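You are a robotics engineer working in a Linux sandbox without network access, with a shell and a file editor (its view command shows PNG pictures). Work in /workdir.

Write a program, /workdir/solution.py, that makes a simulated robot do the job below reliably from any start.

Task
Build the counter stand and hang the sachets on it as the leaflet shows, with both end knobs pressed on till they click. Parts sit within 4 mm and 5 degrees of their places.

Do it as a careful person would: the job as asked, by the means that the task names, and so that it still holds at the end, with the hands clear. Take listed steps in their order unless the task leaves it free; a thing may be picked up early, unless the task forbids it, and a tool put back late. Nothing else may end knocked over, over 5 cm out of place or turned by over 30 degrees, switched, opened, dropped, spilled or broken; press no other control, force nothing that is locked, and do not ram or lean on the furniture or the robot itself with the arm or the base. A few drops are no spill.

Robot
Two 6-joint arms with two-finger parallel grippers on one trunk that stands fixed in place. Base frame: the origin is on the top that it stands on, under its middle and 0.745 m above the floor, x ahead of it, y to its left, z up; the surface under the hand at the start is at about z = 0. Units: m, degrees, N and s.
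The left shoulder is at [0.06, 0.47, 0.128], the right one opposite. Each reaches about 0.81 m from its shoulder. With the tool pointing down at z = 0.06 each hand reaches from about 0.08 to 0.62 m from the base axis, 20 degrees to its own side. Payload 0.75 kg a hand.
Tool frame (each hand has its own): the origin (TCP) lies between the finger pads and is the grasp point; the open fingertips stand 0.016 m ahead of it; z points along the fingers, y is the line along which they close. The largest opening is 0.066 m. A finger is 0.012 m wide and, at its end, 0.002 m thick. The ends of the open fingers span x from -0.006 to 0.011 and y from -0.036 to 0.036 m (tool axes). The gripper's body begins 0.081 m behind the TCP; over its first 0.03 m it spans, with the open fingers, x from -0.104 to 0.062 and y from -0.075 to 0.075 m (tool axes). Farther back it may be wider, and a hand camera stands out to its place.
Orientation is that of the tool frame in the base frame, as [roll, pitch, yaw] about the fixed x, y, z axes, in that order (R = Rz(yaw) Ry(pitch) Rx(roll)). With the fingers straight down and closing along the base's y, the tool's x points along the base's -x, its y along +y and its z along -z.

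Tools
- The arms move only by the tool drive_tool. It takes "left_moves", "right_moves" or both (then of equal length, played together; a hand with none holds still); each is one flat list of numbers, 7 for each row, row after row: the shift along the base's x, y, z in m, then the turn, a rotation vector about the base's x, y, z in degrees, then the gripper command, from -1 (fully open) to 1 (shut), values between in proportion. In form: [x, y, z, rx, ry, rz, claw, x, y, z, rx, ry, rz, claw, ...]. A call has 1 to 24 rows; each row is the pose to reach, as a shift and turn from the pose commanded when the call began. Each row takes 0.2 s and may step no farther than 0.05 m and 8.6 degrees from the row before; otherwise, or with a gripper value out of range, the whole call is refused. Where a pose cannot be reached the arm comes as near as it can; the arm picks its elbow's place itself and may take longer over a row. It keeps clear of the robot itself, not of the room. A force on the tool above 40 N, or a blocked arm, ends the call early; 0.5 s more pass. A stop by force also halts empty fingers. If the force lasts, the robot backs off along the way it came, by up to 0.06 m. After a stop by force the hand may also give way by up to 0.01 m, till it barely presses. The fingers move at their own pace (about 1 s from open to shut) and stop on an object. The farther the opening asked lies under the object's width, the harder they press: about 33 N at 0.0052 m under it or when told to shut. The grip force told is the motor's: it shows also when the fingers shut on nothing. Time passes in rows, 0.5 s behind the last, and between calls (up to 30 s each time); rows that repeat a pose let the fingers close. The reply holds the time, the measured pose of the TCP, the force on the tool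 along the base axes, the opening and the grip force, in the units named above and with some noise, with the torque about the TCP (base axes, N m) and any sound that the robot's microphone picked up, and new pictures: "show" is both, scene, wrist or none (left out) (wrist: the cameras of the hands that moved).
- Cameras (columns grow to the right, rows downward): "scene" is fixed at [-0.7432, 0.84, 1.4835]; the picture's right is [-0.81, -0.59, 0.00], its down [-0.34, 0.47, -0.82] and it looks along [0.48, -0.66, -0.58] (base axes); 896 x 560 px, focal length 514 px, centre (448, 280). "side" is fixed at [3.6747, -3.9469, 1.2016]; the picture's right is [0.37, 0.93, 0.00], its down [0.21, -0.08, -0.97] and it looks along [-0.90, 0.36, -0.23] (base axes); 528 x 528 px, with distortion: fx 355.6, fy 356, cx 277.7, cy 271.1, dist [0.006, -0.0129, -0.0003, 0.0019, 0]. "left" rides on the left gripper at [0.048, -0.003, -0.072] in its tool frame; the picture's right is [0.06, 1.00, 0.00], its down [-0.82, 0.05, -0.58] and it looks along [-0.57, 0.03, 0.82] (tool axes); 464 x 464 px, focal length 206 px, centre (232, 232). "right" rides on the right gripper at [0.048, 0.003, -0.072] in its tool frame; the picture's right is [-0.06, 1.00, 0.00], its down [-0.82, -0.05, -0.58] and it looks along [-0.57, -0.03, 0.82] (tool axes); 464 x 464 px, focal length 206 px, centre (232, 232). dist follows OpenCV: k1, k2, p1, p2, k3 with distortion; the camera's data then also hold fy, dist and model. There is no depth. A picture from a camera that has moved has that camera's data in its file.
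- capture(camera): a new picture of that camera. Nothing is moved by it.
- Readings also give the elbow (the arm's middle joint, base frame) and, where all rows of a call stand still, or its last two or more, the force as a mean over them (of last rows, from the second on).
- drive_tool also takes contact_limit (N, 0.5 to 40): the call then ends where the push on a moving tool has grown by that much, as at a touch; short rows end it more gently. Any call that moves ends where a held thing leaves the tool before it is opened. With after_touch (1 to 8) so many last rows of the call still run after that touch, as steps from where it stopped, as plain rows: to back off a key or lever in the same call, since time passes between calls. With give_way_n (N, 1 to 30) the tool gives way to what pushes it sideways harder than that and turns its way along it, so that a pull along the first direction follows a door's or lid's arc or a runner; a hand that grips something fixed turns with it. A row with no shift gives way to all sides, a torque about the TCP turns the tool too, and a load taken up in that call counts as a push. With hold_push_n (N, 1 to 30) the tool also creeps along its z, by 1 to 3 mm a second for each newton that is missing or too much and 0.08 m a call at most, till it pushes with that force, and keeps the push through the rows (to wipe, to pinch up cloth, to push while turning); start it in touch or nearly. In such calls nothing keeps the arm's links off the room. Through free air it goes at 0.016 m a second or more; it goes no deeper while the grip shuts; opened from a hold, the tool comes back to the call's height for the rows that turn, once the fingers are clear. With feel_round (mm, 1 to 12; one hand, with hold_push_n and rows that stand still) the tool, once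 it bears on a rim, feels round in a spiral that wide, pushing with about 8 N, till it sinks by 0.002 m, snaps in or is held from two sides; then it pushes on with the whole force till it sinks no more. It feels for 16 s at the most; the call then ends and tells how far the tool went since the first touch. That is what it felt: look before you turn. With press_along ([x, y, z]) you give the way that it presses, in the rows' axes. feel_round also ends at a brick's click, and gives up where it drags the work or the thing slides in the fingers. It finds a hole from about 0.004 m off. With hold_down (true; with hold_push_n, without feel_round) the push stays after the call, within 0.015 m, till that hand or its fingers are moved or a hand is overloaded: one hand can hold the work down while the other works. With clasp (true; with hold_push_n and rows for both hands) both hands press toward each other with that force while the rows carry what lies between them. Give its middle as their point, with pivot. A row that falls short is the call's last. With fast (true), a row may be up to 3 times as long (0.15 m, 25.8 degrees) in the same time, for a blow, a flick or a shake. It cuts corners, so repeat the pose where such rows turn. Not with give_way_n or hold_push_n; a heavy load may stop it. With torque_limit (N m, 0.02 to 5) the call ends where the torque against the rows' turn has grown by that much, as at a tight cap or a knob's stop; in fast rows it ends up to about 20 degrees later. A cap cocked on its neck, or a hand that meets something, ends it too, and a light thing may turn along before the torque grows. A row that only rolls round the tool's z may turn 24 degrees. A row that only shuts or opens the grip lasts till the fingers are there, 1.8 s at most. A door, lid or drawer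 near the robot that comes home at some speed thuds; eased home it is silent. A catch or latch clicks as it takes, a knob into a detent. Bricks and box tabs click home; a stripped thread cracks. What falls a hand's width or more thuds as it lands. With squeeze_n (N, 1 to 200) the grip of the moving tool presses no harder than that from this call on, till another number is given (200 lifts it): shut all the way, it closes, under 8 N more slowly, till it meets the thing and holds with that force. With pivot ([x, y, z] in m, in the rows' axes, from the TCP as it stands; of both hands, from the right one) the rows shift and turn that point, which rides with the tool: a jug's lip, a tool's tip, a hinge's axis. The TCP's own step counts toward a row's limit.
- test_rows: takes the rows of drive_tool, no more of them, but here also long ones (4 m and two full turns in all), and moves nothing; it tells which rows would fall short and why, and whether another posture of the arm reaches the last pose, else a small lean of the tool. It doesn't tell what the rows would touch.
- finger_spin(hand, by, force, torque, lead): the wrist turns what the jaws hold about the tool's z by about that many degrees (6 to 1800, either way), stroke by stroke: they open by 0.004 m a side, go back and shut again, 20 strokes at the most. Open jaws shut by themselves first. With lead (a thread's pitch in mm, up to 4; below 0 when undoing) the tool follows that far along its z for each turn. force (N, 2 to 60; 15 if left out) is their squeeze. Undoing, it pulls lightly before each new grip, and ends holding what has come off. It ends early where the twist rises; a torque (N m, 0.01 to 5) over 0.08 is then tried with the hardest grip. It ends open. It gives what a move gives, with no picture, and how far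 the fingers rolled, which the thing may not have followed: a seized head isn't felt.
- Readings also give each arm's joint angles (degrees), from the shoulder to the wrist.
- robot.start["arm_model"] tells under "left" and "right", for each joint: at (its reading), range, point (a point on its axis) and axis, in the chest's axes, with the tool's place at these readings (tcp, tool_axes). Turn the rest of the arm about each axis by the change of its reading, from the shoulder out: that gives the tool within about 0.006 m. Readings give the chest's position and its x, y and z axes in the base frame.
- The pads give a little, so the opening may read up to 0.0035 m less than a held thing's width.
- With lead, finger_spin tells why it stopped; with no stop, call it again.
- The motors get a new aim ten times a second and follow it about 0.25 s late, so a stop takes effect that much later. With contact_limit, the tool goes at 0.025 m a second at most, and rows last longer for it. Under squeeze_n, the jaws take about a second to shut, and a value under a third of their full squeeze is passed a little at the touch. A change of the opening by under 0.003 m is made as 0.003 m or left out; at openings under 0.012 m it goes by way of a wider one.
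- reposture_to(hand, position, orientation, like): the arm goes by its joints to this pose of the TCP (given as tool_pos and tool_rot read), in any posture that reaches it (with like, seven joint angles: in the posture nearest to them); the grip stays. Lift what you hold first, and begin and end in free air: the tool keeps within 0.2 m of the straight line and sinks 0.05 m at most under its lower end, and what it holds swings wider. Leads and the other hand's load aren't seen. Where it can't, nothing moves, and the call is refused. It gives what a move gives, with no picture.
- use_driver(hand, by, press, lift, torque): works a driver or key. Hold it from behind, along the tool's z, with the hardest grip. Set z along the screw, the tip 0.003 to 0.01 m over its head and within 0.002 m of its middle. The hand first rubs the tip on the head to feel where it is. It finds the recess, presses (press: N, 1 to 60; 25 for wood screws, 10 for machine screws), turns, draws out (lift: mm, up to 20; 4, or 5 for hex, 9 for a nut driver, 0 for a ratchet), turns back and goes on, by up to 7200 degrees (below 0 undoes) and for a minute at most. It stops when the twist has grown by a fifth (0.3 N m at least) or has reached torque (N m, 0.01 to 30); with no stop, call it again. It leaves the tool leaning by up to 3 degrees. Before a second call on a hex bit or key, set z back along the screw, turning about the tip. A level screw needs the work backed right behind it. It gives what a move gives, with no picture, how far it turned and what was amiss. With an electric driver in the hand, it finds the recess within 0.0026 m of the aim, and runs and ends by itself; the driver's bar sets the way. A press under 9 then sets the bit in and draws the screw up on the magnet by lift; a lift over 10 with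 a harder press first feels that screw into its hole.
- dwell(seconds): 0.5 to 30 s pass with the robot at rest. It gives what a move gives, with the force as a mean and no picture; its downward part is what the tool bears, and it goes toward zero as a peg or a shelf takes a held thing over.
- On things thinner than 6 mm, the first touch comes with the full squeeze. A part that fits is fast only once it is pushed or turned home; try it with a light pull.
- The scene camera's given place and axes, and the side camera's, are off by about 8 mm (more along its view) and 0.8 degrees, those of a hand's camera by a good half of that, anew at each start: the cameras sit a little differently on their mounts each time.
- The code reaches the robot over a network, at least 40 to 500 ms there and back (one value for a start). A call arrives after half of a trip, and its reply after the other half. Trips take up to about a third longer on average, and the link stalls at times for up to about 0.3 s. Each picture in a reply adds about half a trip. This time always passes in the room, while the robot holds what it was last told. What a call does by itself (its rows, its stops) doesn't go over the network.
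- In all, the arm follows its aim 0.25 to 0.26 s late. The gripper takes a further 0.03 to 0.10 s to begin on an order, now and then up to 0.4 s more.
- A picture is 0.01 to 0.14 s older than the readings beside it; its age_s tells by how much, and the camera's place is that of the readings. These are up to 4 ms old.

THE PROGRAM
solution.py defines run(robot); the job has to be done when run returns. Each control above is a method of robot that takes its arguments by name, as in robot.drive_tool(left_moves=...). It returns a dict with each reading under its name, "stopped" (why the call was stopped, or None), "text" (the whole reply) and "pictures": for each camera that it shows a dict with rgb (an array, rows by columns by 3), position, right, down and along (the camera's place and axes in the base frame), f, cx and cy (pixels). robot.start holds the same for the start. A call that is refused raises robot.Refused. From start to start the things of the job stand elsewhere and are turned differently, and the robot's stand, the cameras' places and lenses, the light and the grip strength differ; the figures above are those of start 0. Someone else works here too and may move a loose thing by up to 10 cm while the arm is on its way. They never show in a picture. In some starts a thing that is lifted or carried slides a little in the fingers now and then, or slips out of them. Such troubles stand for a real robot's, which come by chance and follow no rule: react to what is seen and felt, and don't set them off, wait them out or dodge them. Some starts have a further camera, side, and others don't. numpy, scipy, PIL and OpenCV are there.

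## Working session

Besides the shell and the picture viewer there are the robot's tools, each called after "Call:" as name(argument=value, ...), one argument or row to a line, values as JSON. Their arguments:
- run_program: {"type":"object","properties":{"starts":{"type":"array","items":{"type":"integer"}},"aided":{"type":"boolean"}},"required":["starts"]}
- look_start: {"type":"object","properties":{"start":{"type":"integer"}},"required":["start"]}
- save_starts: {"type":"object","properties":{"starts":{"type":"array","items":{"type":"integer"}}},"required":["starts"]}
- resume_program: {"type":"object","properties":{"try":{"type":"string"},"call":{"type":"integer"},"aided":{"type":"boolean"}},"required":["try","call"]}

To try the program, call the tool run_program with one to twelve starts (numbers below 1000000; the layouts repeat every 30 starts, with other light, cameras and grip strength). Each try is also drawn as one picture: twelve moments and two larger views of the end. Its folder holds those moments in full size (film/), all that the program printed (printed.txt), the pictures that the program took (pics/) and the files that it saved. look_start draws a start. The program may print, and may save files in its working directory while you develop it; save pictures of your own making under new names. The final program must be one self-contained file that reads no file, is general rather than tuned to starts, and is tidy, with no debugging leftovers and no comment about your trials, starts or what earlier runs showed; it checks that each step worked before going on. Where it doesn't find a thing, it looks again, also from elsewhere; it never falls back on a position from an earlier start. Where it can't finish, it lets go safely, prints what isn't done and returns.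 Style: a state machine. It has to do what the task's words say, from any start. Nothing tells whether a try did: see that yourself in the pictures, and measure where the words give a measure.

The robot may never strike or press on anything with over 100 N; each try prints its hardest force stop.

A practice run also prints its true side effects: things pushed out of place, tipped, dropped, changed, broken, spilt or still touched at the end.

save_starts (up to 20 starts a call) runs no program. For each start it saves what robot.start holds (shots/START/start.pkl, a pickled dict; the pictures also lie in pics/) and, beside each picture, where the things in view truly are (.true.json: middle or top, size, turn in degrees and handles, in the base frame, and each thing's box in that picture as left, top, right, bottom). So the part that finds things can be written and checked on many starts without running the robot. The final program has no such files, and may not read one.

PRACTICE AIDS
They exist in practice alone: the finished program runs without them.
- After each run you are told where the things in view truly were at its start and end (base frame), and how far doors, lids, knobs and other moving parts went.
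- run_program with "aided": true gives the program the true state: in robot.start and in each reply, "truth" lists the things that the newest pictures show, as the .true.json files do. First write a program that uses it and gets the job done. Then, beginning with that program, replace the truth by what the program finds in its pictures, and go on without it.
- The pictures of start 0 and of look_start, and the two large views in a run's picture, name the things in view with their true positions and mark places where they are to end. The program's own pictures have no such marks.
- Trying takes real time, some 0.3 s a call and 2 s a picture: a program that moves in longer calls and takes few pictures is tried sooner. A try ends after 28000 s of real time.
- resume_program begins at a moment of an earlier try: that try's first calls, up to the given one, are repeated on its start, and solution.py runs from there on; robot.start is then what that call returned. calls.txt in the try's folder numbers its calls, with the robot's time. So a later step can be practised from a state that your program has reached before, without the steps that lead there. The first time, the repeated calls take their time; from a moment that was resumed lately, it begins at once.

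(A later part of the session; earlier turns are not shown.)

```bash
cd /workdir && cat src/55_detect.py src/60_room.py
```

```text
# ----------------------------------------------------------------------------
# Finding things.  The views vote on the paint of each cell above the bench;
# shapes are tried on the votes, and the likely ones are fitted to the edges.
# ----------------------------------------------------------------------------
CELL, LEVEL, PAD = 4 * MM, 7 * MM, 64
GRID_LOW, GRID_SIZE = np.array([-0.06, -0.72, 0.003]), np.array([186, 361, 22])
VOTED = ("red", "orange", "yellow", "green", "blue", "purple", "black", "grey", "chrome", "white", "wood")
KIT = ((TRAY, "white", 2), (FOOT, "grey", 1), (RAIL, "red", 2), (HEADER, "yellow", 1),
       (SACHET, "orange", 2), (SACHET, "green", 2), (SACHET, "blue", 2), (SACHET, "purple", 2),
       (POST, "black", 2), (POST, "chrome", 2), (KNOB, "gold", 2))
RESTS = {TRAY: [0], FOOT: [0], RAIL: [0], HEADER: [0, 100], SACHET: [0, 91], POST: [0, 90], KNOB: [0, 90]}   # tilts


def solids(things):
    return [thing for thing in things if thing.shape is not TRAY]


def clear_pixels(view, known=()):
    """Where the picture shows something below the camera that is neither a hand nor a known thing."""
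    height, width = view.rgb.shape[:2]
    rays = view.rays(np.mgrid[0:width:8, 0:height:8].T.reshape(-1, 2) + 3.5)
    clear = (rays[:, 2] < -0.15) & ~hidden(view, view.eye + rays)
    clear = cv2.erode(clear.astype(np.uint8).reshape(math.ceil(height / 8), -1), np.ones((2, 2), np.uint8))
    clear = np.ascontiguousarray(np.kron(clear, np.ones((8, 8), np.uint8))[:height, :width])
    for thing in solids(known):
        for piece in thing.shape.pieces:
            pixels, depth = view.project(apply(thing.T, piece))
            if depth.min() > 0.02:
                hull = cv2.convexHull(np.rint(pixels).astype(np.int32))
                cv2.polylines(cv2.fillConvexPoly(clear, hull, 0), [hull], True, 0, 3)
    return clear


def cell_of(points):
    return np.rint((points - GRID_LOW) / (CELL, CELL, LEVEL)).astype(int)


def flattened(view, image, z, fine=1, flags=cv2.INTER_NEAREST):
    """An image of the view, laid on the grid's plane at height z, with `fine` pixels to a cell."""
    K = np.array([[view.f, 0, view.centre[0]], [0, view.f, view.centre[1]], [0, 0, 1]]) @ view.R.T
    H = K @ np.column_stack([CELL / fine * EY, CELL / fine * EX, np.r_[GRID_LOW[:2], z] - view.eye])
    return cv2.warpPerspective(image, H, tuple(fine * GRID_SIZE[1::-1]), flags=flags | cv2.WARP_INVERSE_MAP)


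SPOTS = GRID_LOW[:2] + CELL * np.moveaxis(np.indices(GRID_SIZE[:2]), 0, -1)       # x and y of each column
ROBOT_FEET = ((norm(SPOTS) < 0.05) | (norm(np.abs(SPOTS) - SHOULDER["left"][:2]) < 0.1)
              | (SPOTS[..., 0] < np.where(np.abs(SPOTS[..., 1]) > SHOULDER["left"][1], 0.135, 0.02)))


class Votes:
    """For each cell, the share of the views that see each paint there."""

    def __init__(self, views, known=()):
        self.views, self.clear = views, [clear_pixels(view, known) for view in views]
        tally = np.zeros((GRID_SIZE[2], GRID_SIZE[0], GRID_SIZE[1], 3), np.int32)      # a byte for each paint
        for view, clear in zip(views, self.clear):
            hsv = to_hsv(view.rgb * (view.gain / 255))
            marks = np.dstack([4 * likeness(paint, hsv) + 0.5 for paint in VOTED] + [np.full(hsv.shape[:2], 4)])
            marks = np.ascontiguousarray(marks.astype(np.uint8) * clear[..., None]).view(np.int32)
            for level, z in enumerate(GRID_LOW[2] + LEVEL * np.arange(GRID_SIZE[2])):
                if z < view.eye[2] - 0.02:
                    tally[level] += flattened(view, marks, z)
        self.tally = tally.view(np.uint8).transpose(1, 2, 0, 3)

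    def share(self, paint):
        paint = "yellow" if paint == "gold" else paint
        return self.tally[..., VOTED.index(paint)] / (self.tally[..., -1] + np.float32(3))

    @functools.lru_cache(4)
    def rings(self, z, radius):
        """For each column, how well a level ring around it lies on the edges."""
        lines, count = 0, 1.0
        for view, clear in zip(self.views, self.clear):
            image = flattened(view, np.log(view.rgb * view.gain + 60), z, 2, cv2.INTER_LINEAR)
            seen = cv2.erode(flattened(view, clear, z, 2), np.ones((3, 3), np.uint8)) * (z < view.eye[2] - 0.05)
            slope = cv2.Sobel(image, -1, 1, 0) + 1j * cv2.Sobel(image, -1, 0, 1)
            lines, count = lines + seen * np.sum(slope ** 2, 2) / (np.sum(np.abs(slope) ** 2, 2) + 0.4), count + seen
        around = (np.arange(-12, 13) + 1j * np.arange(-12, 13)[:, None]) * CELL / 2
        kernel = np.exp(-((np.abs(around) - radius) / (2 * MM)) ** 2 + 2j * np.angle(around))
        score = sum(cv2.filter2D(part(lines / count), -1, part(kernel)) for part in (np.real, np.imag))
        return ndimage.maximum_filter(score, 2)[::2, ::2] / np.abs(kernel).sum()


def resting(shape, tilt):
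    """The shape's pose when it lies tilted so on z = 0, with its middle over the origin."""
    T = pose(R=axis_rot(1, tilt * DEG))
    lowest = 0 if tilt == 0 else apply(T, shape.corners)[:, 2].min()
    return shifted(T, -np.r_[apply(T, shape.middle)[:2], lowest])


@functools.lru_cache(None)
def template(shape, tilt):
    """Points on a resting shape's paint, and points of free air around it."""
    T, draw = resting(shape, tilt), np.random.default_rng(0)
    painted = shape.depth(shape.cloud)[:len(shape.painted_planes)].min(0) < 0.5 * MM
    inner = apply(T, shape.cloud[painted])
    inner = inner[inner[:, 2] > min(5 * MM, inner[:, 2].mean())]
    count = round(60 + 12000 * shape.radius ** 2)
    around = inner[draw.integers(len(inner), size=60 * count)] + draw.normal(size=(60 * count, 3)) * (0.012, 0.012, 0.004)
    around = around[around[:, 2] < inner[:, 2].max() + (6 * MM if shape.radius < 0.1 else 0)]
    around = around[(cKDTree(apply(T, shape.cloud)).query(around)[0] > 7 * MM) & (around[:, 2] > 0)
                    & (shape.depth(apply(inv(T), around)).min(0) > 0)]
    return inner[draw.choice(len(inner), count)], around[:count]


def peaks(scores, spots, most, apart):
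    """Indices of the highest scores that lie well apart."""
    scores, found = scores.copy(), []
    while len(found) < most and len(scores) and scores.max() > 0.06:
        found.append(scores.argmax())
        scores[norm(spots - spots[found[-1]]) < apart] = 0
    return found


def proposals(votes, shape, colour, tilt, where, ground, most):
    """The likeliest poses of a thing that rests with a tilt."""
    if shape is POST and tilt == 0:
        scores = np.maximum(*(votes.rings(base + POST_SHOULDER - MM, 15 * MM) for base in (0, TRAY_TOP)))[where]
        return [pose(np.r_[SPOTS[where][i], ground[where][i]]) for i in peaks(scores, SPOTS[where], most, 0.025)]
    share = votes.share(colour)
    if colour == "white":
        share = share - 0.5 * votes.share("wood")
    if colour == "chrome":
        share = share + votes.share("white") * (cv2.dilate(ground, disc(0.012)) == 0)[..., None]
    share = np.pad(share, ((PAD, PAD), (PAD, PAD), (0, 4)))
    steps, flat = np.array(share.strides) // share.itemsize, share.ravel()
    stride = 3 if shape is TRAY else 2 if shape.radius > 0.1 else 1
    inner, around = template(shape, tilt)
    level = cell_of(np.median(inner, 0))[2]
    near = ndimage.maximum_filter(share[PAD:-PAD, PAD:-PAD, level:level + 2].max(2), 11 if shape is RAIL else 3) * where
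    cells = np.argwhere(near[::stride, ::stride] > 0.25) * stride
    cells = cells[np.argsort(-near[tuple(cells.T)])[:5000]]
    spots, bases = SPOTS[tuple(cells.T)], ground[tuple(cells.T)]
    origin = (cells + PAD) @ steps[:2] + np.rint(bases / LEVEL).astype(int)
    turns = 1 if tilt == 0 and shape.symmetry == ROUND else 60 if stride > 1 else 24
    yaws = np.arange(turns // (2 if tilt == 0 and shape.symmetry == 2 else 1)) * 2 * math.pi / turns

    def mean(points, yaw):
        offsets = cell_of(points @ axis_rot(2, yaw).T + GRID_LOW * (1, 1, 0)) @ steps
        return flat[origin[:, None] + offsets].mean(1)

    scores = np.array([mean(inner, yaw) - 0.8 * mean(around, yaw) for yaw in yaws])
    return [flat_pose(*spots[i], bases[i], yaws[scores[:, i].argmax()]) @ resting(shape, tilt)
            for i in peaks(scores.max(0), spots, most, 0.25 if shape is TRAY else min(0.4 * shape.radius + 0.01, 0.03))]


def best_views(thing, views, most=7):
    """The views that show the thing largest, from as many sides as can be."""
    points = apply(thing.T, thing.shape.cloud[::len(thing.shape.cloud) // 24])
    sights = np.array([thing.middle - view.eye for view in views])
    worth = np.array([np.mean(view.inside(*view.project(points), 6) & ~hidden(view, points)) for view in views])
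    worth, chosen = worth / np.maximum(norm(sights), 0.15), []
    while len(chosen) < most and worth.max() > 0.3:
        chosen.append(worth.argmax())
        worth = worth * (1 - 0.5 * np.maximum(unit(sights) @ unit(sights[chosen[-1]]), 0) ** 16)
        worth[chosen] = 0
    return [views[i] for i in chosen]


def end_for_end(shape, T):
    """The pose with the paint in the same place, but turned half round."""
    paint = np.vstack(shape.pieces[:len(shape.painted_planes)])
    return turned(T, axis_rot(2, math.pi), apply(T, (paint.min(0) + paint.max(0)) / 2))


def overlap(a, b):
    """The share of the smaller thing that lies within the other."""
    a, b = sorted((a, b), key=lambda thing: thing.shape.radius)
    if norm(a.middle - b.middle) > a.shape.radius + b.shape.radius:
        return 0.0
    return np.mean(b.shape.depth(apply(inv(b.T) @ a.T, a.shape.cloud[::5])).min(0) < 2 * MM)


def loose_freedom(shape, reach=1.0, rest=1.0):
    """How a loose thing may lie otherwise than believed: `reach` is for its place, `rest` for its height and tilt."""
    tilt = (1.0 if shape.radius > 0.1 else 4.0) * DEG
    return freedom(4 * MM * reach, 3 * MM * rest, tilt * rest, reach * min(4 * MM / shape.radius, 15 * DEG))


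def ground_map(things):
    return np.maximum(*(top * covered([thing for thing in things if thing.shape is shape and not thing.lost])
                        for shape, top in ((TRAY, TRAY_TOP), (FOOT, FOOT_TOP))))


def on_map(grid, points):
    cells = np.clip(cell_of(points)[..., :2], 0, GRID_SIZE[:2] - 1)
    return grid[cells[..., 0], cells[..., 1]]


def plausible(thing, where, ground):
    """Whether the thing lies on the bench, neither sunk into it nor afloat."""
    cloud = thing.cloud()[::3]
    height = np.percentile(cloud[:, 2] - on_map(ground, cloud), 2)
    return on_map(where, cloud).mean() > 0.8 and -6 * MM < height < 16 * MM


def detect(votes, shape, colour, count, known, where):
    """Up to `count` things of a kind besides the known ones, each with a score."""
    ground, solid = ground_map(known), solids(known)
    ground *= shape is not TRAY
    tried, vacant = [], where & ~covered([thing for thing in solid if thing.shape in (RAIL, HEADER, POST)])
    vacant &= cv2.erode(where.astype(np.uint8), disc(0.024 if shape is POST else 0.008)) > 0
    for tilt, base in itertools.product(RESTS[shape], np.unique(ground)):
        most = count + {POST: 5, SACHET: 2, TRAY: 0}.get(shape, 1)
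        for T in proposals(votes, shape, colour, tilt, vacant & (ground == base), ground, most):
            thing = Thing(shape, colour, T)
            if any(overlap(thing, other) > 0.4 for other in solid):
                continue
            views = best_views(thing, votes.views)
            turns, free = 6 if shape is SACHET and tilt == 0 else 1, loose_freedom(shape)
            fits = [fit(thing, T @ flat_pose(0, 0, 0, math.pi * k / turns), views, free, solid) for k in range(turns)]
            best = max(fits, key=lambda f: f.score)
            again = [best.T] if tilt == 0 and shape.symmetry != 1 else [best.T, end_for_end(shape, best.T)]
            best = max([best] + [fit(thing, T, views, loose_freedom(shape), solid) for T in again], key=lambda f: f.score)
            thing.T = best.T
            if plausible(thing, where, ground):
                match = paint_match(thing, best.T, views, solid)
                thing.dbg = (best.score, match)  #dev
                tried.append((best.score * best.count / (best.count + 15) * min(1, match / (0.27 if shape is SACHET else 0.5)) ** 2, thing))
    found = []
    for score, thing in sorted(tried, key=lambda t: -t[0]):
        if len(found) < count and all(overlap(thing, other) < 0.25 for other in [*solid, *(f[1] for f in found)]):
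            found.append((score, thing))
    return found


def edge_terms(things, views, known):
    """What the things' outlines say about the arm parameters, with the things' own poses left free."""
    size = len(ArmModel.SIGMA)
    H, g = np.zeros((2 * size, 2 * size)), np.zeros(2 * size)
    jacobians = np.zeros((len(views), 6, 2 * size))
    for jacobian, view in zip(jacobians, views):
        at = HANDS.index(view.hand) * size
        jacobian[:, at:at + size] = camera_jacobian(view)
    eyes, steps = np.array([view.eye for view in views]), []
    for thing in things:
        trace = Trace(thing, thing.T, views, known, 6, most=60)
        if trace.count < 20:
            continue
        weight, miss = trace.match(np.zeros(6), 2.0)
        weight *= 0.25 / (1 + (miss / 1.2) ** 2)
        across, turning = trace.J[:, :3], trace.J[:, 3:]
        by_camera = -np.hstack([across, turning + np.cross(trace.about - eyes[trace.owner], across)])
        A = np.hstack([(by_camera[:, None] @ jacobians[trace.owner])[:, 0], trace.J])
        base = thing.T[2, 3] - TRAY_TOP * (thing.T[2, 3] > TRAY_TOP / 2 and thing.shape not in (TRAY, FOOT))
        level = thing.shape in (TRAY, FOOT, RAIL) and thing.T[2, 2] > math.cos(1.5 * DEG)
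        off = np.r_[0, 0, base, np.cross(EZ, thing.T[:3, 2])] * level
        prior = np.r_[0.02, 0.02, [0.4 * MM, 0.1 * DEG, 0.1 * DEG] if level else [0.02, 0.2, 0.2], 0.2] ** -2.0
        full, slope = A.T * weight @ A, -A.T @ (weight * miss)
        own, mixed = np.linalg.inv(full[-6:, -6:] + np.diag(prior)), full[:-6, -6:]
        own_slope = slope[-6:] + prior * off
        H += full[:-6, :-6] - mixed @ own @ mixed.T
        g += slope[:-6] - mixed @ own @ own_slope
        steps.append((thing, trace.about, -own @ own_slope, -own @ mixed.T))
    return (H, g), steps


def refine(bundle, things, rounds):
    """Fits the arm models to the features and to the things' outlines together."""
    def parameters():
        return np.concatenate([bundle.models[hand].params for hand in HANDS])

    for _ in range(rounds):
        extra, steps = edge_terms(things, bundle.views, things)
        before = parameters()
        bundle.step(0.7, extra)
        for thing, about, own, by_arms in steps:
            thing.T = nudged(thing.T, own + by_arms @ (parameters() - before), about)


def disc(radius):
    size = 2 * round(radius / CELL) + 1
    return cv2.getStructuringElement(cv2.MORPH_ELLIPSE, (size, size))


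def covered(things, margin=0.0):
    """Which columns lie under or within `margin` of the things."""
    mask = np.zeros(GRID_SIZE[:2], np.uint8)
    for thing in things:
        corners = (apply(thing.T, thing.shape.corners)[:, :2] - GRID_LOW[:2]) / CELL
        cv2.fillConvexPoly(mask, cv2.convexHull(np.rint(corners[:, ::-1]).astype(np.int32)), 1)
    return cv2.dilate(mask, disc(margin)) > 0


def worktop(votes, things):
    """The columns over the bench top and the trays, where loose things can be."""
    bare = (votes.share("wood")[..., 0] > 0.4) | covered(things, CELL) | ROBOT_FEET
    bare = cv2.morphologyEx(bare.astype(np.uint8), cv2.MORPH_OPEN, disc(0.008))
    labels = ndimage.label(cv2.morphologyEx(bare, cv2.MORPH_CLOSE, disc(0.07)))[0]
    return (labels == np.bincount(labels[labels > 0]).argmax()) & ~ROBOT_FEET
# ----------------------------------------------------------------------------
# Keeping clear.  An arm is a set of balls, everything else a cloud of points.
# ----------------------------------------------------------------------------
def finger_balls():
    """Balls (x, y, z, radius) of the finger on the +y side, its pad at y = 0."""
    heights, halves, thicknesses = np.array(FINGER[::-1], float).T
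    balls = []
    for z in (13.5, 8, 2, -5, -13, -23, -35, -50, -67):
        half, radius = np.interp(z, heights, halves), max(np.interp(z, heights, thicknesses) / 2, 1.5)
        balls += [(FINGER_X / MM + x, radius, z, radius) for x in np.linspace(radius - half, half - radius, 3)]
    return np.array(balls) * MM


FINGER_BALLS = finger_balls()
BODY_BALLS = np.array([(x, y, -90, 18) for x in (-9, 9) for y in np.linspace(-62, 62, 7)]
                      + [(x, 0, -120, 33) for x in (-5, -30, -55, -77, -98)]
                      + [(x, 0, -86, 19) for x in (32, 50)]
                      + [(0, 0, z, 46) for z in (-160, -185, -210)]) * MM
LINK_RADIUS = 0.045
ROAM = np.array([30, 30, 30, 25, 30, 40]) * DEG     # how far a random path may stray beyond its ends
SPHERE = unit(box(*[(-1, 0, 1)] * 3)[np.arange(27) != 13])
ROBOT_BODY = [rod((0, 0, 0), (0, 0, 0.09), 0.05), rod((0, 0, 0.09), (-0.16, 0, 0.58), 0.03),
              *[rod(shoulder * (1, 1, 0), shoulder + 0.012 * EZ, 0.062) for shoulder in SHOULDER.values()],
              *[box((-0.04, 0.162), (side * 0.368, side * 0.66), (0, 0.092)) for side in (1, -1)]]     # what the arms won't enter


def hand_balls(opening):
    finger = FINGER_BALLS + (0, opening / 2, 0, 0)
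    return np.vstack([finger, finger * (1, -1, 1, 1), BODY_BALLS])


def arm_balls(arm, q, opening, laden):
    """Centres and radii of the balls of an arm at a stack of joint vectors."""
    balls = hand_balls(opening)
    if laden and arm.held:
        points = apply(arm.grip, thinned(arm.held.shape.cloud, 12 * MM))
        balls = np.vstack([balls, np.column_stack([points, np.full(len(points), 2 * MM)])])
    elbow, wrist, tool = arm.model.limbs(q)
    along = np.linspace(0, 1, 7)[:, None]
    links = np.concatenate([elbow[:, None] + along * (wrist - elbow)[:, None],
                            elbow[:, None] + along[1:3] * (SHOULDER[arm.hand] - elbow)[:, None]], 1)
    centres = balls[:, :3] @ tool[:, :3, :3].swapaxes(1, 2) + tool[:, None, :3, 3]
    return np.concatenate([centres, links], 1), np.r_[balls[:, 3], np.full(links.shape[1], LINK_RADIUS)]


def arm_cloud(arm, q, opening):
    centres, radii = arm_balls(arm, np.atleast_2d(q), opening, True)
    return thinned((centres[:, :, None] + (radii[:, None, None] + 5 * MM) * SPHERE).reshape(-1, 3), 5 * MM)


def strain(q):
    """How awkward postures are; infinite out of reach."""
    room = np.minimum(q - JOINT_LOW, JOINT_HIGH - q)
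    cost = (np.sum(np.maximum(1 - room / (22 * DEG), 0) ** 2, -1) + 2 * np.maximum(1 - q[..., 4] / (30 * DEG), 0) ** 2
            + 0.12 * q[..., 3] ** 2 + 0.04 * q[..., 5] ** 2)
    return np.where((room.min(-1) > 2 * DEG) & (q[..., 4] > 10 * DEG), cost, np.inf)


class Room:
    """What one arm has to keep clear of."""
    FAR = 0.09

    def __init__(self, arm, clouds, ground=np.full(ROBOT_FEET.shape, -1.0)):
        self.arm, self.ground, self.tree = arm, ground, cKDTree(np.vstack(clouds), balanced_tree=False)

    def gaps(self, q, opening, laden=False):
        """The least clearance of the arm at each of a stack of joint vectors."""
        centres, radii = arm_balls(self.arm, q, opening, laden)
        near = np.minimum(self.tree.query(centres, eps=0.1, distance_upper_bound=self.FAR)[0], self.FAR)
        above = centres[..., 2] - on_map(self.ground, centres) + 6 * MM
        return (np.minimum(near, above) - radii).min(-1)

    def costs(self, tools, opening, wanted=7 * MM, least=0.0):
        """How ill the hand fits each row of tool poses; infinite where it does not."""
        q = self.arm.model.rough_joints(tools)
        cost = strain(q).max(-1)
        fits = np.isfinite(cost) & (np.ptp(q, axis=-2).max(-1) < 150 * DEG)
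        gaps = np.zeros(cost.shape)
        if fits.any():
            gaps[fits] = self.gaps(q[fits].reshape(-1, 6), opening).reshape(-1, q.shape[-2]).min(1)
        return np.where(gaps > least, cost + 3 * np.maximum(1 - gaps / wanted, 0) ** 2, np.inf)

    def exits(self, q, opening):
        """Straight ways out from a posture, each with the clearance at its end."""
        T = self.arm.model.tool(q)
        home = unit((SHOULDER[self.arm.hand] - T[:3, 3]) * (1, 1, 0))
        found = [(q[None], self.gaps(q[None], opening, True)[0])]
        for way in (EZ, unit(EZ + home), -T[:3, 2], unit(0.4 * EZ + home), unit(0.5 * EZ - EX)):
            path = self.arm.model.joints(pose(T[:3, 3] + np.outer(np.arange(21) * 0.01, way), T[:3, :3]))
            path = path[:np.argmin(np.r_[True, np.isfinite(strain(path[1:])), False])]
            path[0] = q
            gaps = self.gaps(path, opening, True)
            free = np.minimum.accumulate(gaps) > min(gaps[0] - 2 * MM, 8 * MM)
            found += [(path[:n + 1], gaps[n]) for n in (3, 6, 10, 15, 20) if n < len(path) and free[n]]
        return found

    def reach(self, a, b, opening, margin):
        """How far the joints can go from a straight toward b."""
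        path = divided([a, b], 2.5 * DEG)
        for first in range(1, len(path), 6):
            blocked = self.gaps(path[first:first + 6], opening, True) <= margin
            if blocked.any():
                return path[first + blocked.argmax() - 1]
        return b

    def grown(self, starts, goals, opening, margin):
        """The corners of a clear path from one of the starts to one of the goals, found by two random trees."""
        ends, draw = np.array([*starts, *goals, rest_joints(self.arm)]), np.random.default_rng(0)
        low = np.maximum(ends.min(0) - ROAM, np.minimum(ends.min(0), JOINT_LOW + (0, 0, 0, 0, 130 * DEG, 0)))
        high = np.minimum(ends.max(0) + ROAM, np.maximum(ends.max(0), JOINT_HIGH - (0, 0, 30 * DEG, 0, 10 * DEG, 0)))
        trees = [[[q] for q in starts], [[q] for q in goals]]       # each node is the list of corners from its root
        for turn in range(500):
            aim, tips = draw.uniform(low, high), {}
            for side in (turn % 2, 1 - turn % 2):
                branch = trees[side][joint_length(np.array([node[-1] for node in trees[side]]), aim).argmin()]
                tip = self.reach(branch[-1], aim, opening, margin)
                tips[side], met, aim = branch + [tip], tip is aim, tip
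                if joint_length(branch[-1], tip) > 4 * DEG:
                    trees[side].append(tips[side])
            if met:
                corners = tips[0] + tips[1][-2::-1]
                kept = [0]
                while kept[-1] < len(corners) - 1:
                    kept.append(next(k for k in range(len(corners) - 1, kept[-1], -1) if k == kept[-1] + 1
                                     or self.reach(corners[kept[-1]], corners[k], opening, margin) is corners[k]))
                return np.array(corners)[kept]
        return None

    def route(self, start, goal, opening, thorough=True):
        """Joint paths, each with its clearance, that lead one after the other to the goal; None if there are none."""
        def lifted(q, by):
            return np.clip(q + by * DEG * np.array([0, -1, 0.3, 0, 0.5, 0]), JOINT_LOW, JOINT_HIGH)

        def legs(out, corners, back):
            parts = [out, *np.stack([corners[:-1], corners[1:]], 1), back[::-1]]
            return [(part, self.gaps(divided(part, 4 * DEG), opening, True).min()) for part in parts if len(part) > 1]

        ways, rest = [], rest_joints(self.arm)
        exits = self.exits(start, opening), self.exits(goal, opening)
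        for (out, out_gap), (back, back_gap) in itertools.product(*exits):
            a, b = out[-1], back[-1]
            for via in ([], [lifted((a + b) / 2, 15)], [lifted(a, 20), lifted(b, 20)], [rest], [lifted(rest, 20)]):
                corners = np.array([a, *via, b])
                cost = joint_length(corners[:-1], corners[1:]).sum() + 0.03 * (len(out) + len(back)) + 0.2 * len(via)
                ways.append((cost, min(out_gap, back_gap), out, corners, back))
        ways.sort(key=lambda way: way[0])
        for margin in (0.028, 0.018, 0.009, 0.005)[:3 + thorough]:
            for _, _, out, corners, back in [way for way in ways if way[1] > margin][:100]:
                path = divided(corners, 2.5 * DEG)
                if all(self.gaps(part, opening, True).min() > margin for part in (path[::5], path)):
                    return legs(out, corners, back)
            roots = [{path[-1].tobytes(): path for path, clearance in side if clearance > margin} for side in exits]
            if thorough and margin < 0.02 and all(roots):
                corners = self.grown(*([path[-1] for path in side.values()] for side in roots), opening, margin)
                if corners is not None:
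                    return legs(roots[0][corners[0].tobytes()], corners, roots[1][corners[-1].tobytes()])
        return None


def joint_length(a, b):
    return np.abs(b - a) @ (1, 1, 1, 0.4, 0.5, 0.3)


def rest_joints(arm):
    side = np.sign(SHOULDER[arm.hand][1])
    return ik(arm.hand, pose((0.26, 0.4 * side, 0.28), hand_axes(-20 * DEG * side)))
```

```bash
cd /workdir && cat src/62_grasps.py src/65_plan.py
```

```text
# ----------------------------------------------------------------------------
# Grasps (tool poses in the thing's frame) and the places that the leaflet shows.
# ----------------------------------------------------------------------------
Grasp = namedtuple("Grasp", "G width opening squeeze lying back cost")
HOVER = 0.05        # how far over a grasp the hand stops to look, and how far it lifts or backs off


def pinches(shape, leans, tip, width, spare, yaws=(0,), squeeze=200, lying=False):
    """Grasps with the fingertips' middle at tip(sin, cos of the lean), in mm along the yaw and up."""
    grasps = []
    for yaw, lean, roll in itertools.product(np.radians(yaws), np.radians(leans), (0, math.pi)):
        ahead, up = tip(math.sin(lean), math.cos(lean))
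        R = hand_axes(yaw, lean, roll)
        G = pose(axis_rot(2, yaw) @ (ahead, 0, up) * MM - R @ (FINGER_X, 0, FINGER_TIP), R)
        body = cKDTree(shape.cloud).query(apply(G, BODY_BALLS[:, :3]))[0] - BODY_BALLS[:, 3]
        if body.min() > 3 * MM:
            grasps.append(Grasp(G, width * MM, min((width + spare) * MM, WIDEST), squeeze, lying,
                                -R[:, 2] if lying else EZ, 0.0 if lying else 1.5 * lean ** 2))
    return grasps


STANDING_GRASPS = {
    FOOT: pinches(FOOT, (0, 15, 28, 40), lambda s, c: (9 * s, 16.5 + 5 * s), 9, 22,
                  [side * yaw for side in (1, -1) for yaw in range(60, 121, 15)]),
    POST: pinches(POST, (0, 15, 28, 40), lambda s, c: (11 * s, 108.5 + 5 * s), 9, 20),
    RAIL: pinches(RAIL, (0, 15, 28, 40), lambda s, c: (5 * s, 1.5 + 5 * s), 30, 10, (90, -90)),
    HEADER: pinches(HEADER, (0, 15, 28, 40, 50), lambda s, c: (12 * s, 34), 3, 20, (90,)),
    SACHET: pinches(SACHET, (0, 12, 24, 35, 45), lambda s, c: (7 * s - 16, 67 + 3 * s), 3, 11, (90,)),
    KNOB: pinches(KNOB, (0, 15, 30), lambda s, c: (6 * s, 3.5 + 5 * s), 20, 16)}
LYING_GRASPS = {
    POST: pinches(POST, (45, 60, 75, 90, 115), lambda s, c: (12 - 5 * abs(c), 62 - 10 * c), 17.4, 18, lying=True),
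    SACHET: pinches(SACHET, (45, 55, 70, 90, 115), lambda s, c: (7.5 - 5 * abs(c), 30 - 6 * c), 44, 22, squeeze=6, lying=True),
    KNOB: pinches(KNOB, (45, 60, 90, 115), lambda s, c: (8 - 5 * abs(c), 2.5 + 5 * s), 20, 16, lying=True)}


def grasps_of(shape, T):
    return (STANDING_GRASPS if T[2, 2] > math.cos(40 * DEG) else LYING_GRASPS).get(shape, [])


def stances(shape, T):
    """The poses in which a thing is just the same; when it lies, its x points down."""
    if T[2, 2] > math.cos(40 * DEG):
        count = shape.symmetry or 24
        return T @ pose(R=axis_rot(2, np.arange(count) * 2 * math.pi / count))
    if shape.symmetry == ROUND:
        return pose(T[:3, 3], frame(T[:3, 2], -EZ))[None]
    return (T @ flat_pose(0, 0, 0, math.pi * (T[2, 0] > 0 and shape.symmetry == 2)))[None]


def spun_like(shape, T, like):
    """Of the poses in which a thing is just the same, the one nearest to another."""
    if shape.symmetry == ROUND:
        return pose(T[:3, 3], frame(T[:3, 2], like[:3, 0]))
    return T @ flat_pose(0, 0, 0, math.pi * (T[:3, 1] @ like[:3, 1] < 0 and shape.symmetry == 2))


class Place:
    """Where a thing belongs.  Its way in is given as shifts from the seat: ready, poised, the stages of the entry, onward."""

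    def __init__(self, step, shape, colour, y=0.0):
        self.step, self.shape, self.colour, self.y, self.thing = step, shape, colour, y, None

    def __str__(self):
        return "step %d, %s %s" % (self.step, self.colour, self.shape.kind)

    def takes(self, thing):
        return (thing.shape, thing.colour) == (self.shape, self.colour)

    def miss(self, thing, shift=np.zeros(3)):
        """How far each hole of a thing is from where a shift from the seat has it, in the seat's axes."""
        seat = self.seat()
        there = spun_like(self.shape, seat @ pose(shift), thing.T)
        return (apply(thing.T, self.holes) - apply(there, self.holes)) @ seat[:3, :3]

    def holds(self, thing):
        """Whether the thing sits here well enough."""
        seat = self.seat()
        miss, turn = np.abs(self.miss(thing)).max(0), gap(spun_like(self.shape, seat, thing.T), thing.T)[1]
        return miss[self.along] < (7 if self.shape is POST else 3.2) * MM and miss.max() < 7 * MM and turn < 4.2 * DEG

    def admit(self, thing):
        """Takes a thing for placed; a post or a knob is hard to see well, but can only rest at the seat's height."""
        seat = self.seat()
        self.thing, thing.T = thing, seat if self.shape is KNOB else spun_like(self.shape, thing.T, seat)
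        if self.shape is POST:
            thing.T[2, 3] = seat[2, 3]

    def way_out(self, thing):
        """The shifts from the seat by which a thing leaves; none if it is not on the pins or the peg."""
        miss, way = self.miss(thing).mean(0), [self.ready, self.poised, *itertools.chain(*self.entry), *self.onward[:-1]]
        near = norm(np.delete(miss, self.along)) < 14 * MM and miss[self.along] > -20 * MM and thing.upright
        return [shift for shift in way[::-1] if near and shift[self.along] > miss[self.along] - MM]


class PinPlace(Place):
    """On one or two pins, given as (place below, tip of its pin); the seat is `depth` under the tips."""
    along, play = 2, 1.0 * MM       # the axis of the way in, and how well the holes are to be lined up across it

    def __init__(self, step, shape, colour, pins, depth):
        super().__init__(step, shape, colour, np.mean([below.y + tip[1] for below, tip in pins]))
        self.pins, self.supports = pins, list(dict.fromkeys(below for below, _ in pins))
        self.holes = np.array([(0, below.y + tip[1] - self.y, 0) for below, tip in pins])
        self.ready, self.poised = (depth + 14 * MM) * EZ, (depth + 4 * MM) * EZ
        self.entry = [[(depth - sunk) * EZ] for sunk in (7 * MM, 15 * MM) if sunk < depth - 5 * MM] or [[1.5 * MM * EZ]]
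        self.onward = [-1.5 * MM * EZ]
        self.depth = depth

    def seat(self):
        tips = np.array([apply(below.thing.T, tip) for below, tip in self.pins])
        yaw = yaw_of(tips[-1] - tips[0]) - math.pi / 2 if len(tips) > 1 else 0.0
        return flat_pose(*tips.mean(0) - self.depth * EZ, yaw)


class PegPlace(Place):
    """On a peg of a rail."""
    OUT, SLACK = 32 * MM, HOLE_RADIUS - PEG_RADIUS
    along, play = 0, 1.6 * MM

    def __init__(self, step, colour, rail, y):
        super().__init__(step, SACHET, colour, y)
        self.supports, self.holes = [rail], np.array([SACHET_HOLE_Z * EZ])
        self.ready, self.poised, *way = [np.array([x - self.OUT, 0, z - PEG_Z + self.SLACK]) for x, z in np.array(
            [(80, 12.5), (68, 12.5), (62, 12), (55, 8.5), (49, 5.8), (32, 5.5), (32, 2)]) * MM]
        self.entry, self.onward = [way[:2]], way[2:]

    def seat(self):
        rail = self.supports[0].thing.T
        hole = apply(rail, (self.OUT, self.y, PEG_Z)) - self.SLACK * EZ
        return flat_pose(*hole - SACHET_HOLE_Z * EZ, yaw_of(rail[:3, 0]))


def leaflet():
    """The places in the leaflet's order.  Seen from the front, the stand's y runs to the right."""
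    foot, pin = Place(1, FOOT, "grey"), POST_TOP - POST_SHOULDER
    black = [PinPlace(2, POST, "black", [(foot, (0, y, FOOT_PIN_TOP))], FOOT_PIN_TOP - FOOT_TOP) for y in (-PIN_Y, PIN_Y)]
    lower = PinPlace(3, RAIL, "red", [(post, POST_TOP * EZ) for post in black], pin)
    tips = [(0, y, pin) for y in (-PIN_Y, PIN_Y)]       # of the pins that stand out of a rail
    chrome = [PinPlace(5, POST, "chrome", [(lower, tip)], pin - RAIL_TOP) for tip in tips]
    upper = PinPlace(6, RAIL, "red", [(post, POST_TOP * EZ) for post in chrome], pin)
    header = PinPlace(8, HEADER, "yellow", [(upper, tip) for tip in tips], pin - RAIL_TOP)
    row = ("orange", "green", "blue", "purple")
    return [foot, *black, lower, *[PegPlace(4, colour, lower, y) for colour, y in zip(row, PEG_YS)],
            *chrome, upper, *[PegPlace(7, colour, upper, y) for colour, y in zip(row[::-1], PEG_YS)],
            header, *[PinPlace(9, KNOB, "gold", [(header, tip - RAIL_TOP * EZ)], pin - RAIL_TOP - HEADER_BAR_TOP) for tip in tips]]
# ----------------------------------------------------------------------------
# Planning: which hand takes what by which grasp, and from where to look.
# ----------------------------------------------------------------------------
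Carry = namedtuple("Carry", "cost hand thing grasp stance goal place")      # no place: to be parked at the goal
Swing = namedtuple("Swing", "cost y path later hand grasp")     # the pin at y takes the foot along the path
FOOT_PIVOT = np.array([35, 125]) * MM       # the foot turns about this point of the end that is not pulled
STAND_X = 0.27      # where the line of pins is to be, so that both arms reach all of the stand


def other_hand(hand):
    return HANDS[1 - HANDS.index(hand)]


def cheapest(plans):
    return min((plan for plan in plans if plan and plan.cost < np.inf), key=lambda plan: plan.cost, default=None)


def best_ends(room, grasps, poses, shifts):
    """For each grasp, the cost of the best of a thing's poses and that pose; the hand passes the shifts."""
    if not grasps:
        return np.zeros(0), poses[:0]
    tools = poses[None] @ np.array([grasp.G for grasp in grasps])[:, None]
    backs = np.einsum("pij,gj->gpi", poses[:, :3, :3], np.array([grasp.back for grasp in grasps]))
    ways = np.stack([shifted(tools, 0 * backs + shift) for shift in (np.zeros(3), *shifts(backs))], 2)
    costs = room.costs(ways, grasps[0].opening)
    return costs.min(1), poses[costs.argmin(1)]


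class Planner:
    def __init__(self, bench):
        self.bench, self.arms, self.failures = bench, bench.rig.arms, []

    def pick_ends(self, room, shape, T):
        return best_ends(room, grasps_of(shape, T), stances(shape, T), lambda back: (HOVER / 2 * EZ, (HOVER + 0.005) * EZ))

    def put_ends(self, room, grasps, shape, goal, ready):
        return best_ends(room, grasps, stances(shape, goal), lambda back: (ready / 2, ready, HOVER / 2 * back, HOVER * back))

    def mistrust(self, hand, thing, grasp):
        """What a grasp costs the more for having failed again and again."""
        return 2 * max(sum((c.hand, c.thing) == (hand, thing) and np.allclose(c.grasp.G, grasp.G) for c in self.failures) - 1, 0)

    def joined(self, hand, thing, grasps, picks, puts, place):
        costs = picks[0] + puts[0] + [grasp.cost + self.mistrust(hand, thing, grasp) for grasp in grasps]
        if len(costs):
            k = costs.argmin()
            return Carry(costs[k], hand, thing, grasps[k], picks[1][k], puts[1][k], place)

    def place_ends(self, room, grasps, place):
        seat = place.seat()
        return self.put_ends(room, grasps, place.shape, seat, seat[:3, :3] @ place.ready)

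    def direct(self, thing, place):
        """The best way to take a thing straight to its place."""
        if thing.shape in (SACHET, KNOB) and not thing.upright:
            return None
        grasps, plans = grasps_of(thing.shape, thing.T), []
        for hand in HANDS:
            room = self.bench.room(hand, without=[thing])
            picks = self.pick_ends(room, thing.shape, thing.T)
            if np.isfinite(picks[0]).any():
                plans.append(self.joined(hand, thing, grasps, picks, self.place_ends(room, grasps, place), place))
        return cheapest(plans)

    def parking_poses(self, thing, tilt, keep_out, near):
        """For free spots on the bench top, the best first, the poses in which a thing can rest there."""
        bench, shape = self.bench, thing.shape
        taken = covered([other for other in bench.known() if other is not thing]) | ~bench.where | keep_out
        clear = ndimage.distance_transform_edt(np.pad(~taken, 1))[1:-1, 1:-1] * CELL
        worth = 1 + 8 * np.minimum(clear, 0.06) - norm(SPOTS - near[:2]) - 3 * np.maximum(SPOTS[..., 0] - 0.42, 0)
        yaws = np.arange(0, 360 / shape.symmetry if shape.symmetry else 1, 45) if tilt == 0 else np.arange(0, 360, 45)
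        spots = SPOTS[clear > 0.026]
        for i in peaks(worth[clear > 0.026], spots, 40, 0.035):
            poses = [flat_pose(*spots[i], 0, yaw * DEG) @ resting(shape, tilt) for yaw in yaws]
            yield [T for T in poses if on_map(clear, apply(T, shape.cloud[::4])).min() > 0.014]

    def parking(self, thing, place=None, keep_out=False):
        """The best way to stand a thing where it can be taken again; failing that, to lay it where it can be stood up."""
        shape = thing.shape
        rooms = {hand: self.bench.room(hand, without=[thing]) for hand in HANDS}
        holder = next((arm for arm in self.arms.values() if arm.held is thing), None)
        if holder:
            grasps, picks = [holder.grasp._replace(G=inv(holder.grip))], {holder.hand: (np.zeros(1), thing.T[None])}
        else:
            grasps = grasps_of(shape, thing.T)
            picks = {hand: self.pick_ends(rooms[hand], shape, thing.T) for hand in HANDS}
        picks = {hand: ends for hand, ends in picks.items() if np.isfinite(ends[0]).any()}
        near = place.seat()[:3, 3] - 0.15 * EX if place else thing.middle
        for tilt in RESTS[shape] if grasps and grasps[0].lying else [0]:
            later = grasps_of(shape, resting(shape, tilt))
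            if tilt:
                onward = dict.fromkeys(HANDS, np.array([0 if grasp.G[2, 2] < -0.6 else np.inf for grasp in later]))
            else:
                onward = {hand: np.array([grasp.cost for grasp in later])
                          + (self.place_ends(rooms[hand], later, place)[0] if place else 0) for hand in HANDS}
            takers, plans = [hand for hand in HANDS if np.isfinite(onward[hand]).any()], []
            for rank, goals in enumerate(self.parking_poses(thing, tilt, keep_out, near) if picks and takers else []):
                for goal in goals:
                    first = cheapest(self.joined(hand, thing, grasps, picks[hand],
                                                 self.put_ends(rooms[hand], grasps, shape, goal, HOVER * EZ), None) for hand in picks)
                    if first:
                        then = min((self.pick_ends(rooms[hand], shape, goal)[0] + onward[hand]).min() for hand in takers)
                        plans.append(first._replace(cost=first.cost + then + 0.1 * rank))
                if cheapest(plans) and 0.1 * rank + 1.5 > cheapest(plans).cost:
                    break
            if cheapest(plans):
                return cheapest(plans)
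        return None

    def next_carry(self, places, vacant):
        """The next carry toward filling the vacant places of one step, the farthest reach first."""
        loose = [thing for thing in self.bench.loose(places) if not thing.lost]

        def candidates(place):
            twin = [p for p in places if p is not place and p.thing is None and (p.shape, p.colour) == (place.shape, place.colour)]
            things = [thing for thing in loose if place.takes(thing)]
            here, there = [apply(places[0].thing.T, (0, p.y, 0))[1] for p in (place, (twin or [place])[0])]
            return sorted(things, key=lambda thing: (thing.middle[1] - here) ** 2 - 1.01 * bool(twin) * (thing.middle[1] - there) ** 2)

        def reach(place):
            return min([norm(place.seat()[:3, 3] - SHOULDER["left" if thing.middle[1] > 0 else "right"])
                        for thing in candidates(place)[:1]], default=0)

        for place in sorted(vacant, key=reach, reverse=True):
            for thing in candidates(place):
                carry = self.direct(thing, place)
                if not carry or carry.cost > 4:
                    relay = self.parking(thing, place)
                    carry = cheapest([carry, relay and relay._replace(cost=relay.cost + 2 + 3 * thing.parked)])
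                if carry:
                    return carry
        for thing in candidates(vacant[0]):
            carry = self.clearing(thing.cloud(), [other for other in loose if other is not thing], covered([thing], 0.08))
            if carry:
                return carry
        raise Trouble("no way was found to do %s" % vacant[0])

    def clearing(self, points, things, keep_out):
        """A carry that takes the nearest of the things away from the points."""
        tree = cKDTree(points)
        for distance, _, thing in sorted((tree.query(thing.cloud()[::5])[0].min(), k, thing) for k, thing in enumerate(things)):
            carry = distance < 0.08 and self.parking(thing, keep_out=keep_out)
            if carry:
                return carry
        return None

    def walks(self, foot, count=12000):
        """Ways to walk the foot to its place, swinging one pin after the other: the best for each way to begin."""
        bench, rng, yaw = self.bench, np.random.default_rng(0), yaw_of(foot.T[:3, 0])
        turn = wrap(math.pi - yaw)
        stops = rng.uniform(min(0, turn) - 0.5, max(0, turn) + 0.5, (count, 5))
        stops[np.arange(5) >= rng.integers(0, 5, (count, 1))] = turn
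        swings = np.diff(stops, prepend=0)
        sides = np.repeat(rng.choice((-1, 1), (count, 1)) * (-1) ** np.arange(5), 6, 1)
        ahead = np.exp(1j * (yaw + np.cumsum(np.repeat(swings / 6, 6, 1), 1)))
        origins = complex(*foot.T[:2, 3]) - np.cumsum(
            (FOOT_PIVOT[0] - 1j * sides * FOOT_PIVOT[1]) * np.diff(ahead, prepend=np.exp(1j * yaw)), 1)

        def nearest(taken, points):
            free = (ndimage.distance_transform_edt(~taken) - ndimage.distance_transform_edt(taken)) * CELL
            return on_map(free, np.stack([points.real, points.imag, 0 * points.real], -1))

        walls = (covered([thing for thing in bench.things if thing.shape is TRAY]) | ~bench.where
                 | covered([thing for thing in bench.present() if thing.upright and thing is not foot], 0.008))
        tall = covered([thing for thing in bench.present() if thing.cloud()[:, 2].max() > 0.05]) | ROBOT_FEET
        pins = origins + 1j * sides * PIN_Y * ahead
        reach = np.min([np.abs(pins - complex(*shoulder[:2])) for shoulder in SHOULDER.values()], 0)
        rim = np.min([nearest(walls, origins + complex(x, y) * ahead) for x, y, _ in
                      box(FOOT.corners[:, 0].min() + np.array([0, 0.12]), np.linspace(-0.13, 0.13, 7), [0])], 0)
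        strains = (40 * np.maximum(0.012 - rim, 0) + 6 * np.maximum(0.06 - nearest(tall, pins), 0)
                   + 12 * np.maximum(reach - 0.6, 0)) * np.repeat(swings != 0, 6, 1)
        costs = (np.sum(np.abs(swings) + 0.7 * (swings != 0), 1) + strains.sum(1)
                 + 1200 * (origins[:, -1].real - STAND_X) ** 2 + 8 * np.abs(origins[:, -1].imag) + 9 * (np.abs(swings[:, 0]) < 6 * DEG))
        walks = []
        for side, way in itertools.product((-1, 1), (-1, 1)):
            k = np.argmin(costs + 99 * ((sides[:, 0] != side) | (swings[:, 0] * way < 0)))
            angles = np.linspace(0, swings[k, 0], int(abs(swings[k, 0]) / (5 * DEG)) + 2)
            pivot = apply(foot.T, (FOOT_PIVOT[0], -sides[k, 0] * FOOT_PIVOT[1], 0))
            path = np.array([turned(flat_pose(*foot.T[:2, 3], 0, yaw), axis_rot(2, a), pivot) for a in angles])
            later = [flat_pose(p.real, p.imag, 0, np.angle(h)) for p, h in zip(origins[k], ahead[k])]
            walks.append(Swing(costs[k], sides[k, 0] * PIN_Y, path, later, None, None))
        return sorted(walks, key=lambda walk: walk.cost)

    def swing(self, foot, walk):
        """The hand and the grasp on the pin, its pads square to the pull, for as much of a walk's first swing as can be."""
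        grasps = [grasp._replace(G=shifted(grasp.G, walk.y * EY)) for grasp in STANDING_GRASPS[FOOT]]
        tools = walk.path[None] @ np.array([grasp.G for grasp in grasps])[:, None]
        left = np.linspace(1, 0, len(walk.path))
        plans = []
        for hand, arm in self.arms.items():
            room = self.bench.room(hand, without=[foot])
            low, high = (room.costs(shifted(tools, rise * EZ)[:, :, None], grasps[0].opening, 0.025, 7 * MM) for rise in (0, HOVER))
            low[:, 1:][~(np.abs(np.diff(arm.model.rough_joints(tools), axis=1)).max(-1) < 30 * DEG)] = np.inf
            costs = np.maximum(np.maximum.accumulate(low, 1), np.maximum(high, high[:, :1]))
            costs = 0.3 * (costs + [[grasp.cost + 4 * grasp.G[1, 1] ** 2] for grasp in grasps]) + (left > 0) + 2 * left
            costs[:, :min(3, len(left) - 1)] = np.inf
            k, end = np.unravel_index(costs.argmin(), costs.shape)
            plans.append(walk._replace(cost=walk.cost + costs[k, end], path=walk.path[:end + 1], hand=hand, grasp=grasps[k]))
        return cheapest(plans)

    def vantage(self, hand, target, points, room, screens=(), unlike=(), distance=0.17, pitch=30 * DEG):
        """Joints, the best first, from which the hand's camera faces the target and sees the points.

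        It should look from another side than along the `unlike` directions."""
        arm, mount = self.arms[hand], self.arms[hand].model.mount()
        far, down, around, roll = (a.ravel() for a in np.meshgrid(
            distance * np.array([0.85, 1.05, 1.3, 1.6]), np.radians([12, 25, 38, 52, 68]),
            np.arange(24) * 15 * DEG, np.arange(8) * 45 * DEG))
        axes = axis_rot(2, around) @ axis_rot(1, math.pi / 2 + down) @ axis_rot(2, roll)
        sights, R = axes[..., 2], axes @ axis_rot(1, 14 * DEG)
        eyes = target - far[:, None] * sights
        tools = pose(eyes - R @ mount[:3, 3], R)
        q = arm.model.rough_joints(tools)
        cost = (strain(q) + 3 * np.log(far / distance) ** 2 + 4 * (far - distance) + 2 * (down - pitch) ** 2
                + 0.12 * np.nan_to_num(np.abs(q - arm.q)).sum(1))
        for sight in unlike:
            cost = cost + 2 * (sights @ sight) ** 4
        order = [k for k in np.argsort(cost)[:600] if cost[k] < np.inf]
        gaps = room.gaps(q[order], arm.opening) if order else []
        plans = []
        for k, clearance in [(k, clearance) for k, clearance in zip(order, gaps) if clearance > 0.018][:150]:
            ahead = apply(inv(tools[k] @ mount), points)
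            unseen = ((np.abs(ahead[:, :2]).max(1) > ahead[:, 2]) | pierced(eyes[k], points, list(screens), 0.9)
                      | pierced(eyes[k], points, finger_planes(tools[k], arm.opening)))
            plans.append((cost[k] + 3.5 * unseen.mean() + 30 * max(0.035 - clearance, 0), k))
        goals = []
        for _, k in sorted(plans):
            if len(goals) < 6 and all(np.abs(q[k] - goal)[:3].max() > 6 * DEG for goal in goals):
                goals.append(q[k])
        return goals
```

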